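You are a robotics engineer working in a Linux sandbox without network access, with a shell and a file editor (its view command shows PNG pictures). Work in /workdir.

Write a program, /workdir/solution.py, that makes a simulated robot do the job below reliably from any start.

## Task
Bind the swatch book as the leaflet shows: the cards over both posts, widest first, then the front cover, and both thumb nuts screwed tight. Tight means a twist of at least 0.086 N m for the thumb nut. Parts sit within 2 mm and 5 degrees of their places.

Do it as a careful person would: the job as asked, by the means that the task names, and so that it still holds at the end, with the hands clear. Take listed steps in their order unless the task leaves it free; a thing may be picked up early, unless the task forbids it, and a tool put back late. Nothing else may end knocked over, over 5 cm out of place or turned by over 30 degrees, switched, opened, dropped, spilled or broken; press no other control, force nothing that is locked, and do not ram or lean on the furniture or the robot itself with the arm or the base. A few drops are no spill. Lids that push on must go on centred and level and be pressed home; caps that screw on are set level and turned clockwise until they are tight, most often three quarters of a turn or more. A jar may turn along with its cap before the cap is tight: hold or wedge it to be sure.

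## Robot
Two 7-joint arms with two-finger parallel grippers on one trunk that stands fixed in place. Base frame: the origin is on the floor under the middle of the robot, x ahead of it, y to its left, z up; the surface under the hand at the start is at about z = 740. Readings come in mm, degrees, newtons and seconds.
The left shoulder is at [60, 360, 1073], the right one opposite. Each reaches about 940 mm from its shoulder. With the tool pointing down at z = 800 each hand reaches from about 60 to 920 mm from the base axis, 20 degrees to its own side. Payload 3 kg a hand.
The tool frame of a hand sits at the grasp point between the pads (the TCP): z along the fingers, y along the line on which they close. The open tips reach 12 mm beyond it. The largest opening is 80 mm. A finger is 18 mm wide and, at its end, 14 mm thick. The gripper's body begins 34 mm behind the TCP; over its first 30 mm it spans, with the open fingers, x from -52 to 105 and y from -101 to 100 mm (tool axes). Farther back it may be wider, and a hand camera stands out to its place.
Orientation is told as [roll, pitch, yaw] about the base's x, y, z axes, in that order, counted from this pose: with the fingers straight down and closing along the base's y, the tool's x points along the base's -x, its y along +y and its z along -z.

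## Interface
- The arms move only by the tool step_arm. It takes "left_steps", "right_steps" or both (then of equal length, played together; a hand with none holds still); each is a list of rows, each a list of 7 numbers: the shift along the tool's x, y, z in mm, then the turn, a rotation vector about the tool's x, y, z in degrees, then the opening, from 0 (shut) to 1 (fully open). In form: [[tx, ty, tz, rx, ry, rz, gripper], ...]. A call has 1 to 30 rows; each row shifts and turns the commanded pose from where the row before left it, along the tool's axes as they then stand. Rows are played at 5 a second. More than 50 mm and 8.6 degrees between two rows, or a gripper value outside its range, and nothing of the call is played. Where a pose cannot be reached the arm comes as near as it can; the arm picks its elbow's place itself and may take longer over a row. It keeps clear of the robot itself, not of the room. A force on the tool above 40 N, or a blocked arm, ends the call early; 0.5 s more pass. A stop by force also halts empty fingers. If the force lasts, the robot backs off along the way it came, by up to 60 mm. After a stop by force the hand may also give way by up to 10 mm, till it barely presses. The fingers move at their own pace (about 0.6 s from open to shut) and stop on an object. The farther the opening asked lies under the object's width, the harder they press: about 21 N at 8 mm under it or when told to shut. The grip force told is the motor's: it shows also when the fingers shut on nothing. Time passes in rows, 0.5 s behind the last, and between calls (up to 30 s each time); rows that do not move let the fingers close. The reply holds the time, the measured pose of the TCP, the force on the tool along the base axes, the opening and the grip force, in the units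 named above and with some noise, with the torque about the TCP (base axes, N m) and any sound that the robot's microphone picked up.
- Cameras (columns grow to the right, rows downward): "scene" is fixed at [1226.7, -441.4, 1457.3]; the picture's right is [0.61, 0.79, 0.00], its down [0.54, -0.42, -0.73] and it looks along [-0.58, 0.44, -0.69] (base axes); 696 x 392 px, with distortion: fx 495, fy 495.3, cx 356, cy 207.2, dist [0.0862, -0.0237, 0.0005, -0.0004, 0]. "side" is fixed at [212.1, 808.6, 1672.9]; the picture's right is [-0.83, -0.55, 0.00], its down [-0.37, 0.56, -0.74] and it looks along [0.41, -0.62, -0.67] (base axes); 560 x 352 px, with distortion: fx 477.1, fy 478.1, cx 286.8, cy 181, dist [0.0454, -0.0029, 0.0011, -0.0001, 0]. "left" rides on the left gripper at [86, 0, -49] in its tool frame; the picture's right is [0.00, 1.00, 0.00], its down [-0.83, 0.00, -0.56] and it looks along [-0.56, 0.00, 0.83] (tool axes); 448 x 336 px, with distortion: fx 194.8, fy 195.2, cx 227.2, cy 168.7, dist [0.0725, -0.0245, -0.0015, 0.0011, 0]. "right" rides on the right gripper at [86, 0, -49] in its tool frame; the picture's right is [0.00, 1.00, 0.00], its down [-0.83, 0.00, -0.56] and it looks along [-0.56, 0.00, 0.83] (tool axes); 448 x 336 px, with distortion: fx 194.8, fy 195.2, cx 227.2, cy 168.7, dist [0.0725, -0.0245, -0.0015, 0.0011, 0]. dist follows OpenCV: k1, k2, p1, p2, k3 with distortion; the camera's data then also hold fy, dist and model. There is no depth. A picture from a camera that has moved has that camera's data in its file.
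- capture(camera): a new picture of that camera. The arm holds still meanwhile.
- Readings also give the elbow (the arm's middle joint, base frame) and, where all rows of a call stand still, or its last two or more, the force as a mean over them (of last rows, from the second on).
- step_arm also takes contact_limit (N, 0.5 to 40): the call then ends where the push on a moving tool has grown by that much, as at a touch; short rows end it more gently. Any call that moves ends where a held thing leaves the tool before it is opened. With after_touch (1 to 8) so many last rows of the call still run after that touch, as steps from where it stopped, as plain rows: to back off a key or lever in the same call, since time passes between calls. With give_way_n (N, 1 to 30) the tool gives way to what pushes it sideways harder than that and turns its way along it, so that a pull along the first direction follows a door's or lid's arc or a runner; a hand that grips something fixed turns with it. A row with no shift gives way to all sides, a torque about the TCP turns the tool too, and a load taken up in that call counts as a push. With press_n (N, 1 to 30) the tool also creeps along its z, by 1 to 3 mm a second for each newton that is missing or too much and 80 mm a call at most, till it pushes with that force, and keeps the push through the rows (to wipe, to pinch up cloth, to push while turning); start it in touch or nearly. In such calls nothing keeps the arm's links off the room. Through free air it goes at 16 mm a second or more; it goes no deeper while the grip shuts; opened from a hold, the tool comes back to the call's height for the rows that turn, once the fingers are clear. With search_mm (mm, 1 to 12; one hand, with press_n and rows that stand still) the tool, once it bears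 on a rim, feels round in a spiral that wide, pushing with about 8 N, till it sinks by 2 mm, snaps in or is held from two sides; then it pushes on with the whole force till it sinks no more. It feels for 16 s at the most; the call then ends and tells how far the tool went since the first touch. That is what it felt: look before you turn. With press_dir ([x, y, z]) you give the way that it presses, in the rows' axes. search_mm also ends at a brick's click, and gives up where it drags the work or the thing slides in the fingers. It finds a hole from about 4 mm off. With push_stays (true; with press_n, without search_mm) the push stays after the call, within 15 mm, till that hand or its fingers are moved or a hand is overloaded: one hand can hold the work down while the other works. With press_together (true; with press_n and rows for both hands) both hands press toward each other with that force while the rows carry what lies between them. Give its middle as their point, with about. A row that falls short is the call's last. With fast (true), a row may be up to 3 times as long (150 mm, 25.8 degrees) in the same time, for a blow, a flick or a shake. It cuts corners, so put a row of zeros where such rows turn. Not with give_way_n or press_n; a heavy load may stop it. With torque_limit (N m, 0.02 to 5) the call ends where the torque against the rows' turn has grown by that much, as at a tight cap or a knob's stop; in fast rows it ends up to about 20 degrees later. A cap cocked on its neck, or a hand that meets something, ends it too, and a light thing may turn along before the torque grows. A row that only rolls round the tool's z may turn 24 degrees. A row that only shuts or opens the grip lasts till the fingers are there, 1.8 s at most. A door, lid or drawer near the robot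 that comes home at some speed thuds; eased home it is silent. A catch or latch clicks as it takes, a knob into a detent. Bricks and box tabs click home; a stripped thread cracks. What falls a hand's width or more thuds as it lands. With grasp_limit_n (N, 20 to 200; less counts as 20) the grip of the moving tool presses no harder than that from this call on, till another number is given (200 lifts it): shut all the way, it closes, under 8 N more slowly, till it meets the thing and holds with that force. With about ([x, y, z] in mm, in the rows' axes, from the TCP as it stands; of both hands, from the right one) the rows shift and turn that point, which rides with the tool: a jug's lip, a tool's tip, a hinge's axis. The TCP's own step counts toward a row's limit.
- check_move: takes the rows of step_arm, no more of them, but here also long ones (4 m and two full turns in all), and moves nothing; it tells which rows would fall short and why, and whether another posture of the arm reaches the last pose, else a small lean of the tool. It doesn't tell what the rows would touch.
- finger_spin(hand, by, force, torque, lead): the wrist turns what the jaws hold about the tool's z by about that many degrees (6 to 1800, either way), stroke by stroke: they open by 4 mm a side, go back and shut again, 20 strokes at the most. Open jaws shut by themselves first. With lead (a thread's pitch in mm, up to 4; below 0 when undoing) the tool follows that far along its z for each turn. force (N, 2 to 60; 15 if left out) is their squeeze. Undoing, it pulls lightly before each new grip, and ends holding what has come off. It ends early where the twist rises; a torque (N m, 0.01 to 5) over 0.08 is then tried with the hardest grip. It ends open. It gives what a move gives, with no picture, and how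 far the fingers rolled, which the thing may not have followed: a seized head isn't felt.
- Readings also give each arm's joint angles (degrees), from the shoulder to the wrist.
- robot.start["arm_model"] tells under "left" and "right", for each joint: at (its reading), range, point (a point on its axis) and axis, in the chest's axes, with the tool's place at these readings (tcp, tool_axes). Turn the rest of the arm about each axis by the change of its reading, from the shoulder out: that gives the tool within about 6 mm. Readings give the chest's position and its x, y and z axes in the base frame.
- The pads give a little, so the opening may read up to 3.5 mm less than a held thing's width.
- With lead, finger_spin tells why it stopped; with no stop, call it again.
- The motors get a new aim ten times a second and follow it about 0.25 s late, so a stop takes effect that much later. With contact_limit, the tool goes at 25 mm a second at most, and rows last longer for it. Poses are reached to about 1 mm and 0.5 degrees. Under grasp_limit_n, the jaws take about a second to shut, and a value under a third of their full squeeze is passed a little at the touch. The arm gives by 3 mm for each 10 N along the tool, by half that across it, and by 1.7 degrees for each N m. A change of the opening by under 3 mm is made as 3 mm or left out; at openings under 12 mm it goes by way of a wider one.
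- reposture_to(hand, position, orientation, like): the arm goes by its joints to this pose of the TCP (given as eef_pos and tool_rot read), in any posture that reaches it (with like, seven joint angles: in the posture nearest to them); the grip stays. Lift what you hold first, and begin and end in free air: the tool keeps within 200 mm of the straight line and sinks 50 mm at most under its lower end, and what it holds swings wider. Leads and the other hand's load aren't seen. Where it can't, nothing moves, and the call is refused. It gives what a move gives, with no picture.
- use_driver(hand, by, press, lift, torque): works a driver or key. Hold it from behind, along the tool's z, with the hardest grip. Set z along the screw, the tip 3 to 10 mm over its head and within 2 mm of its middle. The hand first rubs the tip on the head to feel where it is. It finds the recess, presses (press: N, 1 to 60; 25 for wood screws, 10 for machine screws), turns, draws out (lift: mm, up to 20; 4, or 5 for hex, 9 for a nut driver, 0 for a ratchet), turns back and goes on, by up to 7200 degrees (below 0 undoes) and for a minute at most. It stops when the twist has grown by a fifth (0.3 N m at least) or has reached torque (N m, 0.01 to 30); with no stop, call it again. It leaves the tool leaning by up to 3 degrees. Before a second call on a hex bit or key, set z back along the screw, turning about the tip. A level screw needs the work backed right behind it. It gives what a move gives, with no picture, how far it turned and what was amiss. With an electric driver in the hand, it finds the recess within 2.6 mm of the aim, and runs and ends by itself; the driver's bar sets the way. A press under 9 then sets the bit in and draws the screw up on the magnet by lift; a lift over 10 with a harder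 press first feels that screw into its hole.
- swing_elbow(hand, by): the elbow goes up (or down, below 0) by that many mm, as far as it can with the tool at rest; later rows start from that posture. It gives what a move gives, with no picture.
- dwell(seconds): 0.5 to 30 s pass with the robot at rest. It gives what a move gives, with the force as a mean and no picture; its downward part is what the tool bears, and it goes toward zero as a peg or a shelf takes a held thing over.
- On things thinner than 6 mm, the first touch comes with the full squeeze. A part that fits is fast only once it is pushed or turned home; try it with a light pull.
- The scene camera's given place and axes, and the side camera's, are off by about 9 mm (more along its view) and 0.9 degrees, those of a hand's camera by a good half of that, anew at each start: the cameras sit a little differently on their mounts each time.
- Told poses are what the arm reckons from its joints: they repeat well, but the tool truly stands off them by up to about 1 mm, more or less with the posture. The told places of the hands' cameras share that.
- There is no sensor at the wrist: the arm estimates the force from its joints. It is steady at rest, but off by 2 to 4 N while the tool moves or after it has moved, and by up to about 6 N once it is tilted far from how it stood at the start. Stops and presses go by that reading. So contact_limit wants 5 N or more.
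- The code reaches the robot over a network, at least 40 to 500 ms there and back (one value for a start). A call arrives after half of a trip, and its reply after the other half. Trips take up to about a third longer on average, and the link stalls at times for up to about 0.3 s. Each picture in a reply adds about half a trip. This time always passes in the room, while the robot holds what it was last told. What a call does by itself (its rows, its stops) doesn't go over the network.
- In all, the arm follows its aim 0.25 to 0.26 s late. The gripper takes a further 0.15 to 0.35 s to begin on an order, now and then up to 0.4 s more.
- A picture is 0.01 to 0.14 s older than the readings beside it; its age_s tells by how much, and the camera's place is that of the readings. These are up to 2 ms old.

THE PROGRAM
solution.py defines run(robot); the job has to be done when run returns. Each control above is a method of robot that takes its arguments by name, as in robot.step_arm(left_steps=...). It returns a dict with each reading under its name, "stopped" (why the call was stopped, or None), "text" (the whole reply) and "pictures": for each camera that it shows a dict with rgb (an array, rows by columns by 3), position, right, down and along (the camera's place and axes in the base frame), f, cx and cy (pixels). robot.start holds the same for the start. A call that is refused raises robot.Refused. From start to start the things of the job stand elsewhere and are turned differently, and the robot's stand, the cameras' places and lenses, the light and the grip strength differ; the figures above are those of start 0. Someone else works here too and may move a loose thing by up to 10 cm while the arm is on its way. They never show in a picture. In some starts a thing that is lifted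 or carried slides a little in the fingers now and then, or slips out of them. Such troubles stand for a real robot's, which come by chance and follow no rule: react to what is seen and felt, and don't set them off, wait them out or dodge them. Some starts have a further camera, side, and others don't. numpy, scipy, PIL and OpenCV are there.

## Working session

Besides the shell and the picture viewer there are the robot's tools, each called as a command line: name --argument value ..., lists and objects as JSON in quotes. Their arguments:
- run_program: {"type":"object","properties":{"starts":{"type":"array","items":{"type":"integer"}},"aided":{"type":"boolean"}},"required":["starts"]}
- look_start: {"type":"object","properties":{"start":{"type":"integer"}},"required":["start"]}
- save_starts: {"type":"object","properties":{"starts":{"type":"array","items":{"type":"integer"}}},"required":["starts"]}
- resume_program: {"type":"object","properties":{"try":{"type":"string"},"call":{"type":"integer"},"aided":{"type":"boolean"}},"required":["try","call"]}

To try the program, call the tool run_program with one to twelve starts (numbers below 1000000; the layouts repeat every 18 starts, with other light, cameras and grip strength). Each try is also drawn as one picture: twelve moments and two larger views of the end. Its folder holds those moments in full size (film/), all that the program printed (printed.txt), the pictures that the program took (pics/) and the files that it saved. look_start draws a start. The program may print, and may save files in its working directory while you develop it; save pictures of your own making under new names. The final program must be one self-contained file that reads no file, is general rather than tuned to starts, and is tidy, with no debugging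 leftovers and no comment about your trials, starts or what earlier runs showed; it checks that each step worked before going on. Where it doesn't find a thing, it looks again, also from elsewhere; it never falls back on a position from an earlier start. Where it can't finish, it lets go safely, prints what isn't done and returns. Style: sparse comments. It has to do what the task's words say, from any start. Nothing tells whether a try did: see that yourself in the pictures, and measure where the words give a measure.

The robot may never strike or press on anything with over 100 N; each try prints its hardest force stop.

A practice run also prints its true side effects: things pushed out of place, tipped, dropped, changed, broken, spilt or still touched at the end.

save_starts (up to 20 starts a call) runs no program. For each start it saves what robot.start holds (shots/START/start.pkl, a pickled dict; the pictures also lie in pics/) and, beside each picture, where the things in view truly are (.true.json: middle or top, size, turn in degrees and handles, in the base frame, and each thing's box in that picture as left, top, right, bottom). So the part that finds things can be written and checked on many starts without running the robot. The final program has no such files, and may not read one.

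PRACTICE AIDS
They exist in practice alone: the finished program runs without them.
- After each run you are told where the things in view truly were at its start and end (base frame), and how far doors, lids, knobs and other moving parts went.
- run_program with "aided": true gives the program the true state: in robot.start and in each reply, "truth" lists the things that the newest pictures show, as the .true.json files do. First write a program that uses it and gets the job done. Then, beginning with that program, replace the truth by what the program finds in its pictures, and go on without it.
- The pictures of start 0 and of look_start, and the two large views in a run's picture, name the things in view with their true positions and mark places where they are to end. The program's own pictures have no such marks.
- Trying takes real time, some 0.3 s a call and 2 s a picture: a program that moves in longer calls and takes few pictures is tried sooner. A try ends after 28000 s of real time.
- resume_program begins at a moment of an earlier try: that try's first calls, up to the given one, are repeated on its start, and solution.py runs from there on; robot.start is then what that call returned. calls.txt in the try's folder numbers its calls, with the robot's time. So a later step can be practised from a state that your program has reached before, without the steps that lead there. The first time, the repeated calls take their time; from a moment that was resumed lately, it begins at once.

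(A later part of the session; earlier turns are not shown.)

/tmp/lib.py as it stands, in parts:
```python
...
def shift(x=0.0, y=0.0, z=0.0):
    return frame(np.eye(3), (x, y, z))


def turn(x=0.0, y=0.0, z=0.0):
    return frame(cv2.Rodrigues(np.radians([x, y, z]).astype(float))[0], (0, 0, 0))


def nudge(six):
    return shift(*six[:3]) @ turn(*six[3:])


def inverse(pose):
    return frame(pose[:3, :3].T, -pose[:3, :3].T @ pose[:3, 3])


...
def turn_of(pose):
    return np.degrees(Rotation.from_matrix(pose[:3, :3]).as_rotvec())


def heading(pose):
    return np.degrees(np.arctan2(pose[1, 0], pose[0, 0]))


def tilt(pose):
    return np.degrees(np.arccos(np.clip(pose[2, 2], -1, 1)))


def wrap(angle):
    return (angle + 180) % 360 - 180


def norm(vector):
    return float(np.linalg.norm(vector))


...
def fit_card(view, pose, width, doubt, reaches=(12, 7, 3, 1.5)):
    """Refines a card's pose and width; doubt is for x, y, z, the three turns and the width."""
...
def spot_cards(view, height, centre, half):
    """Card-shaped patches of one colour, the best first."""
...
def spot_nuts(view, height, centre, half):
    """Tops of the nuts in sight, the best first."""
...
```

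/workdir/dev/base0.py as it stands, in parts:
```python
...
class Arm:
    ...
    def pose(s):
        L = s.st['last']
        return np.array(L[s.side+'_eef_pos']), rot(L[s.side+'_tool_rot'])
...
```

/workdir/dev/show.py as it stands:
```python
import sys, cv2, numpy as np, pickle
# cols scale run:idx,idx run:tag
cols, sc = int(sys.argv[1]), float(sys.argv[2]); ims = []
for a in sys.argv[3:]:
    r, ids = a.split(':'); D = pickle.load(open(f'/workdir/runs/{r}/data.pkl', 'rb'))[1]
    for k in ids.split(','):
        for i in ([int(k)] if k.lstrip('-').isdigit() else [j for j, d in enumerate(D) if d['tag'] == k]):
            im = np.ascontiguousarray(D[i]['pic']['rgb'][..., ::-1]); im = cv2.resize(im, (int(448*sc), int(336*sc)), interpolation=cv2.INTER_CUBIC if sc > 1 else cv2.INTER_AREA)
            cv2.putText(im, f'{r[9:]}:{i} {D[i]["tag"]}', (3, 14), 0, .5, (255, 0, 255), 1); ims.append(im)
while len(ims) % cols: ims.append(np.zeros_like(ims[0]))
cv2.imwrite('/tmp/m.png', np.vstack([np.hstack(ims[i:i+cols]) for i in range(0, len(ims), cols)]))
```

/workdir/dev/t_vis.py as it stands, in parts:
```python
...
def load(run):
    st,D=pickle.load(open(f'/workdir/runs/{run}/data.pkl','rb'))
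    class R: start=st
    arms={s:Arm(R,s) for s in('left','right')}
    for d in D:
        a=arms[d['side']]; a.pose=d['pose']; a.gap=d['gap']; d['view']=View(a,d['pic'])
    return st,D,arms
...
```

```bash
cd /workdir; cat > dev/t_card.py <<'E'
from t_vis import *
def loadc(s):
    st,D,arms=load(f'010_start{s}')
    for k,(m,b,bk) in pickle.load(open(f'/tmp/cal{s}.pkl','rb')).items(): arms[k].mount,arms[k].balance,arms[k].book=m,b,bk
    return st,D,arms
def near(d,p,kind):
    ts=[t for t in d['truth'] if any(k in t['name'] for k in kind)]
    return min(ts,key=lambda t:norm((t['centre']-p)[:2])) if ts else None
if __name__=='__main__':
  for s in (0,1,2,5,6,9):
    st,D,arms=loadc(s)
    for d in D[:2]:
        v=d['view']; t0=time.time()
        cs=spot_cards(v,757,v.tool[:3,3],330); t1=time.time()
        ns=spot_nuts(v,758,v.tool[:3,3],330); print(s,d['side'],round(t1-t0,2),round(time.time()-t1,2))
        for c in cs:
            t=near(d,c.pose[:3,3],('card','cover')); print('   ',t['name'][:6],(c.pose[:3,3]-t['centre']).round(1),round(c.width-t['size'][1],1),round(wrap(heading(c.pose)-t['yaw']),1),c.colour.round())
        print('    nuts',[(n-near(d,n,('nut',))['centre']).round(1).tolist() if near(d,n,('nut',)) else n for n in ns])
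E
cd dev; python3 t_card.py
```

```text
0 left 0.34 0.09
    orange [ 0.9 -0.6  1.7] -0.5 0.0 [246. 143.  72.]
    green  [ 2.  -1.2  1.8] -1.8 -0.2 [162. 199.  85.]
    front  [-2.8 -1.2  1.4] 6.7 -0.3 [69. 62. 62.]
    back c [-3.3  2.3 -5.2] -2.7 0.9 [62. 53. 53.]
    nuts [[-0.6, 0.9, 6.0]]
0 right 0.21 0.08
    yellow [-1.5 -3.5  1.8] -0.8 -1.0 [271. 231. 102.]
    red sw [ 1.2 -2.3  1.8] -0.1 -0.9 [215.  73.  67.]
    purple [ 0.4 -2.8  1.8] -0.7 -1.0 [132.  79. 148.]
    back c [-0.4 -5.6 -5.2] -3.1 -1.9 [79. 69. 68.]
    nuts [[2.2, -1.1, 6.0], [3.7, -1.7, 6.0]]
1 left 0.21 0.11
    orange [2.3 1.2 2.5] 0.4 -0.3 [253. 179. 108.]
    red sw [ 0.6 -2.3  2. ] -2.5 -0.8 [224.  80.  73.]
    front  [ 2.5 -0.2  2.7] 0.8 0.1 [85. 74. 72.]
    back c [-2.7 -0.3 -4.3] -3.3 -0.6 [79. 68. 67.]
    nuts [[0.8, 0.1, 6.0], [0.9, 0.6, 6.0]]
1 right 0.23 0.12
    yellow [ 0.4 -3.   1.6] 0.1 -0.8 [248. 226. 103.]
    red sw [ 1.3 -2.9  1.6] -1.7 -0.5 [244.  87.  80.]
    purple [ 1.5 -2.8  1.2] -0.7 -0.5 [152.  92. 174.]
    red sw [ 1.3 -2.9  1.7] -1.7 -0.5 [244.  87.  80.]
    nuts [[2.5, -4.4, 6.0], [233.5, -552.8, 6.0]]
2 left 0.15 0.08
    orange [0.3 0.2 2.9] 0.5 -0.4 [258. 166.  84.]
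    green  [ 1.5 -1.3  2.8] -1.1 -0.3 [169. 209.  88.]
    front  [ 0.5 -0.9  1.3] 0.7 -0.4 [78. 68. 68.]
    nuts [[-0.6, 0.5, 6.0], [254.8, 548.0, 6.0]]
2 right 0.26 0.11
    red sw [-0.9 -1.9  1.5] -0.1 -0.6 [204.  71.  65.]
    yellow [-2.3 -2.6  1.5] -1.3 -0.8 [258. 247. 139.]
    purple [-1.2 -2.5  1.4] -1.8 -0.9 [146.  88. 168.]
    back c [-2.8 -5.6 -4.7] -2.8 -0.9 [68. 58. 57.]
    nuts [[0.4, -1.5, 6.0], [1.0, -2.0, 6.0]]
5 left 0.32 0.11
    orange [ 0.7 -0.2  1.3] -0.1 -0.3 [256. 168.  91.]
    red sw [-1.  -3.2  2. ] -3.1 -0.5 [203.  73.  68.]
    green  [ 1.3 -1.2  1.6] -1.3 -0.5 [162. 200.  84.]
    green  [137.9   9.1   2.3] -12.4 -179.1 [225. 178. 124.]
    back c [-3.3  1.3 -5.4] -2.2 0.6 [69. 61. 61.]
    front  [-0.3 -2.7  2.8] -0.1 -0.2 [76. 67. 69.]
    orange [-114.6 -128.2    1.9] -25.3 179.7 [77. 64. 60.]
    orange [-113.2   68.3    2. ] -25.4 179.7 [74. 65. 60.]
    nuts [[0.4, 0.4, 6.0], [-0.8, 0.3, 6.0], [-26.9, 197.7, 6.0]]
5 right 0.34 0.09
    red sw [ 0.8 -1.3  1.7] -0.7 -0.2 [200.  69.  64.]
    yellow [-0.3 -1.3  2.2] -0.3 -0.3 [223. 186.  77.]
    purple [ 1.4 -1.4  1. ] -0.0 -0.2 [110.  66. 127.]
    back c [-2.1 -5.7 -5.2] -3.3 -1.3 [67. 58. 58.]
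    yellow [-4.4 42.5  2. ] -9.2 179.9 [98. 96. 95.]
    nuts [[1.7, 0.2, 6.0], [0.9, -2.8, 6.0]]
6 left 0.2 0.11
    orange [ 0.5 -0.1  1.1] -0.3 -0.3 [250. 147.  75.]
    green  [ 1.2 -1.2  1.3] -1.5 -0.3 [153. 189.  78.]
    front  [-0.4 -1.9  2.2] -0.0 -0.2 [66. 58. 58.]
    back c [-3.6  2.4 -5.2] -2.8 0.7 [65. 57. 57.]
    green  [-26.7 217.1   2. ] -17.0 0.5 [222. 173. 120.]
    nuts [[-0.4, 1.0, 6.0], [-0.9, 1.1, 6.0]]
6 right 0.21 0.09
    yellow [1.7 0.1 1.6] -1.1 -0.2 [231. 200.  87.]
    red sw [0.9 0.4 1.8] -0.1 0.1 [186.  64.  57.]
    purple [1.6 0.2 1.6] -0.7 -0.0 [108.  64. 122.]
    back c [-2.4 -2.5 -5.1] -2.6 -0.8 [72. 63. 61.]
    nuts [[0.4, -0.3, 6.0], [1.1, -0.4, 6.0]]
9 left 0.22 0.1
    green  [ 1.7 -1.1  2.9] -0.9 -0.5 [168. 208.  86.]
    orange [0.4 0.3 2.4] 0.3 -0.4 [237. 153.  86.]
    front  [ 0.3 -0.6  2.3] 0.9 -0.5 [72. 63. 63.]
    back c [-5.1  7.5 -4. ] -3.3 -0.4 [64. 56. 55.]
    orange [0.5 7.9 2. ] 0.3 -0.4 [236. 153.  87.]
    nuts [[-1.0, 0.7, 6.0], [-8.7, 206.5, 6.0]]
9 right 0.22 0.1
    red sw [ 2.5 -0.5  1.9] 1.1 -0.1 [221.  77.  69.]
    purple [ 2.3 -1.4  2.1] -0.8 -0.1 [145.  88. 164.]
    back c [-2.1 -2.4 -5.5] -3.6 -0.5 [84. 72. 70.]
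    yellow [-3.4 -2.3  2. ] -0.1 179.8 [253. 254. 144.]
    nuts [[0.6, -1.6, 6.0], [0.5, -2.4, 6.0]]
```

```bash
cd /workdir; cat > dev/t_card2.py <<'E'
from t_card import *
import collections
rng=np.random.default_rng(0); R=collections.defaultdict(list)
for s in (0,1,2,5,6,9):
    st,D,arms=loadc(s)
    bc=np.array([t for t in st['truth'] if t['name']=='back cover'][0]['centre'])-[0,0,11]
    for i,d in enumerate(D):
        if d['tag'] not in ('pre','at','lifted','over','down','placed'): continue
        ts=[t for t in d['truth'] if t['name']==d['name']]
        if not ts: continue
        t=ts[0]; w=t['size'][1]; v=d['view']
        P=shift(*t['centre'])@shift(z=2)@turn(z=t['yaw'])
        P0=P@nudge(rng.normal(size=6)*[2,2,1,0,0,.7])
        p,w2,sh=fit_card(v,P0,w,(10,10,10,5,5,5,3 if d['tag']=='pre' else .05))
        e=p[:3,3]-P[:3,3]
        row=[*e,*turn_of(inverse(P)@p),w2-w,sh,t['tilt']]
        if sh<0.85 or norm(e)>3 or abs(tilt(p)-t['tilt'])>2: print(s,i,d['tag'],d['name'][:6],np.round(row,1))
        else: R[d['tag'],d['name'][:3]].append(row)
for k in sorted(R): r=np.array(R[k]); print(k,len(r),r.mean(0).round(1),r.std(0).round(1))
E
cd dev; python3 t_card2.py
```

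```text
0 12 lifted purple [-4.4  0.6 -0.8  0.1 -0.2 -0.7  0.   1.   0. ]
0 19 down purple [-0.1 -3.6 -0.2 -0.1 -0.3 -1.1 -0.   1.   0. ]
0 22 at orange [ 0.1 -3.1 -1.  -0.1  0.2 -0.1 -0.   1.   0. ]
0 24 over orange [-0.6 -0.  -1.2 -0.1  4.2 -0.2 -0.   0.7  4. ]
0 25 down orange [-0.3  2.7 -1.3 -0.1  4.1 -0.2 -0.   0.8  4. ]
0 34 at yellow [-4.8 -0.2 -0.  -0.1 -0.2 -0.9 -0.   1.   0. ]
0 38 placed yellow [-1.5 -2.3  4.5  0.6  4.8 -0.3  0.   0.8  0. ]
0 46 at front  [ 0.1 -0.8  0.9 -0.2  2.1 -0.5  0.   0.9  0. ]
1 37 over yellow [-0.6  2.  -0.7 -9.6  6.6 -1.3 -0.   0.6 24. ]
1 39 pre yellow [ 2.   0.1  0.9 -4.   0.5 -0.7 -2.3  0.8 24. ]
1 42 over yellow [ 1.3 -1.9  1.1  0.   0.  -0.6  0.   0.  21. ]
1 50 pre front  [ 0.9 -0.4 -0.6  0.5  2.9 -0.8  1.4  0.9  0. ]
1 51 at front  [ 0.5  1.   1.1  0.5  0.2 -0.4  0.   0.8  0. ]
2 19 over orange [-0.5 -1.9  1.  -0.1  0.9 -0.6  0.   0.8  0. ]
2 31 over yellow [ 0.   2.8 -0.8 -0.  -0.1 -0.3 -0.   0.7  1. ]
2 33 placed yellow [-1.5 -3.5  4.7 -0.   5.6  0.4  0.   0.9  0. ]
2 43 over front  [ 0.4  5.  -1.   0.  -0.5 -0.7 -0.   0.6  1. ]
5 33 placed yellow [-0.7 -4.   3.7  0.3  5.7  0.6  0.   0.8  0. ]
5 40 pre front  [ 1.2 -1.2 -3.3  0.6  3.7 -0.9  3.7  0.9  0. ]
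6 12 lifted purple [-5.8 -0.6 -1.8  0.  -0.2  0.1 -0.   0.7  0. ]
6 14 down purple [-0.2  5.  -1.6  0.  -0.5  0.2 -0.   0.7  1. ]
6 33 placed yellow [-0.8 -3.3  4.4  0.9  5.6  0.9  0.   0.8  0. ]
9 19 over orange [ 1.4 -0.1  4.5 -0.9 -3.7  1.   0.   0.8  0. ]
9 31 over yellow [ 0.5  5.5  1.1 -0.  -0.8  0.1 -0.   0.8  1. ]
9 32 down yellow [ 0.1  0.2  0.6  0.6 -0.8  0.   0.   0.8  1. ]
9 33 placed yellow [-0.5 -1.6  8.9  0.8  6.4  1.1  0.   0.8  0. ]
9 41 at front  [-0.5 -4.1  0.   0.   0.2 -0.4  0.   0.6  0. ]
9 42 lifted front  [-0.9 -0.3 -0.6 -1.3  0.3 -0.1  0.   0.8  1. ]
('at', 'fro') 3 [-0.1 -0.  -0.3 -0.2 -0.5 -0.3  0.   0.9  0. ] [0.5 1.  1.2 0.4 0.8 0.  0.  0.  0. ]
('at', 'gre') 6 [-0.2  0.3 -0.2  0.3  0.2 -0.3  0.   1.   0. ] [0.4 0.4 1.1 0.3 0.1 0.1 0.  0.  0. ]
('at', 'ora') 5 [ 0.1  0.2 -0.   0.   0.  -0.3  0.   1.   0. ] [0.5 0.8 1.  0.2 0.2 0.2 0.  0.  0. ]
('at', 'pur') 7 [ 0.6 -0.  -0.1 -0.  -0.2 -0.4 -0.   1.   0. ] [0.9 0.9 0.8 0.3 0.2 0.5 0.  0.  0. ]
('at', 'red') 6 [ 0.  -0.2 -0.2  0.1  0.1 -0.2 -0.   1.   0. ] [0.3 0.3 1.  0.4 0.2 0.2 0.  0.  0. ]
('at', 'yel') 7 [ 0.2 -0.4  0.1 -3.1 -0.  -0.3  0.   1.   3.4] [0.4 0.4 0.8 7.8 0.4 0.3 0.  0.  8.4]
('down', 'fro') 6 [-0.   0.2 -0.9 -0.3 -0.1 -0.4 -0.   1.   1.8] [0.5 0.9 0.9 1.6 0.3 0.3 0.  0.  1.2]
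('down', 'gre') 6 [-0.2  0.1 -0.4  0.5  0.1 -0.2 -0.   1.   1.2] [0.5 0.6 1.2 1.6 0.2 0.1 0.  0.  1.3]
('down', 'ora') 5 [-0.   0.2 -0.6  0.  -0.  -0.3 -0.   1.   0. ] [0.4 0.7 1.2 0.7 0.3 0.2 0.  0.  0. ]
('down', 'pur') 4 [ 0.2 -0.2 -0.9  0.2 -0.1  0.  -0.   1.   0.8] [0.3 0.9 0.8 0.4 0.4 0.3 0.  0.  0.8]
('down', 'red') 6 [ 0.1  0.1 -0.9  0.6  0.3 -0.3 -0.   1.   1.3] [0.6 0.9 0.8 1.1 1.  0.3 0.  0.  0.7]
('down', 'yel') 5 [ 0.3  0.9 -0.8 -0.1 -0.5 -0.3 -0.   1.   1.6] [0.4 1.1 0.4 0.6 0.8 0.5 0.  0.  1.2]
('lifted', 'fro') 5 [-0.1  0.2 -1.5 -1.3  0.1 -0.3 -0.   1.   1.4] [0.5 0.6 0.6 0.5 0.1 0.3 0.  0.  0.8]
('lifted', 'gre') 6 [-0.4  0.4 -0.9 -0.1  0.1 -0.2 -0.   1.   0.7] [0.3 0.4 0.9 0.7 0.1 0.2 0.  0.  0.5]
('lifted', 'ora') 6 [-0.2  0.  -0.9 -0.   0.  -0.3 -0.   1.   0. ] [0.5 1.1 1.  0.5 0.1 0.2 0.  0.  0. ]
('lifted', 'pur') 5 [ 0.1 -0.1 -1.   0.2 -0.1 -0.5 -0.   1.   0.4] [0.4 1.  1.  0.4 0.2 0.4 0.  0.  0.5]
('lifted', 'red') 6 [ 0.2 -0.3 -1.3  0.5  0.1 -0.3 -0.   1.   1.3] [0.1 0.2 1.  1.1 0.2 0.2 0.  0.  0.7]
('lifted', 'yel') 8 [ 0.3 -0.4 -0.6 -2.2  0.  -0.3 -0.   1.   3.2] [0.6 0.4 1.1 7.1 0.2 0.3 0.  0.  6.7]
('over', 'fro') 5 [-0.   0.5 -1.2 -0.3  0.1 -0.3 -0.   1.   1.8] [0.5 0.5 1.1 1.9 0.2 0.3 0.  0.  1.2]
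('over', 'gre') 6 [-0.2  0.3 -0.6  0.7  0.  -0.3 -0.   1.   1.2] [0.2 0.5 1.1 1.5 0.3 0.2 0.  0.  1.3]
('over', 'ora') 3 [-0.4  0.9 -0.7 -0.4 -0.3 -0.4 -0.   1.   0. ] [0.4 0.4 1.6 0.6 0.4 0.1 0.  0.  0. ]
('over', 'pur') 7 [ 0.4 -0.5 -0.9  0.1 -0.2 -0.3 -0.   1.   0.6] [0.3 1.3 0.7 0.4 0.3 0.5 0.  0.  0.7]
('over', 'red') 6 [ 0.3  0.  -1.   0.6  0.4 -0.2 -0.   1.   1.3] [0.5 0.8 1.  1.  1.  0.3 0.  0.  0.7]
('over', 'yel') 4 [ 0.3 -0.3 -1.   0.4 -0.6 -0.1 -0.   1.   1.8] [0.1 0.8 0.3 0.4 0.9 0.5 0.  0.  1.3]
('placed', 'fro') 6 [ 0.1  0.3 -0.3  0.3 -0.3 -0.2  0.   1.   0. ] [0.4 1.  1.2 0.2 0.6 0.3 0.  0.  0. ]
('placed', 'gre') 6 [-0.   0.6 -0.3  0.2  0.2 -0.3  0.   1.   0. ] [0.2 0.3 1.  0.2 0.1 0.1 0.  0.  0. ]
('placed', 'ora') 6 [-0.   0.2 -0.4  0.5  0.1 -0.3  0.   1.   0. ] [0.4 0.7 1.1 0.2 0.3 0.3 0.  0.  0. ]
('placed', 'pur') 6 [ 0.2 -0.   0.5  0.1  0.2 -0.2  0.   1.   0. ] [0.4 0.8 1.  0.3 0.4 0.4 0.  0.  0. ]
('placed', 'red') 6 [ 0.3  0.2 -0.6  0.2 -0.1 -0.3 -0.   1.   0. ] [0.4 0.7 0.8 0.3 0.4 0.3 0.  0.  0. ]
('placed', 'yel') 1 [ 0.1  0.4 -0.4 -0.1 -0.  -0.3  0.   1.   0. ] [0. 0. 0. 0. 0. 0. 0. 0. 0.]
('pre', 'fro') 4 [ 0.2 -0.1 -0.9  0.1 -0.  -0.4  0.7  1.   0. ] [0.5 0.6 0.6 0.2 1.  0.1 0.6 0.  0. ]
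('pre', 'gre') 6 [-0.1  0.4 -0.2  0.2  0.2 -0.3  0.   1.   0. ] [0.3 0.4 0.9 0.2 0.2 0.  0.1 0.  0. ]
('pre', 'ora') 6 [ 0.1  0.3 -0.2  0.2 -0.  -0.3  0.1  1.   0. ] [0.4 0.7 0.9 0.2 0.3 0.2 0.1 0.  0. ]
('pre', 'pur') 7 [ 0.4 -0.4 -0.1 -0.2 -0.1 -0.4 -0.1  1.   0. ] [0.3 0.4 0.9 0.3 0.2 0.4 0.1 0.  0. ]
('pre', 'red') 6 [ 0.  -0.  -0.4 -0.1  0.  -0.3  0.1  1.   0. ] [0.3 0.5 0.9 0.2 0.2 0.2 0.1 0.  0. ]
('pre', 'yel') 7 [ 0.1 -0.4  0.1 -0.1 -0.2 -0.3  0.2  1.   0. ] [0.2 0.5 0.9 0.2 0.3 0.4 0.1 0.  0. ]
```

```bash
cd /workdir; python3 dev/show.py 4 1 010_start0:12,19,24,38 010_start2:19,31,43 010_start5:40 010_start6:12 010_start9:33,41,42
```

```text
(no output)
```

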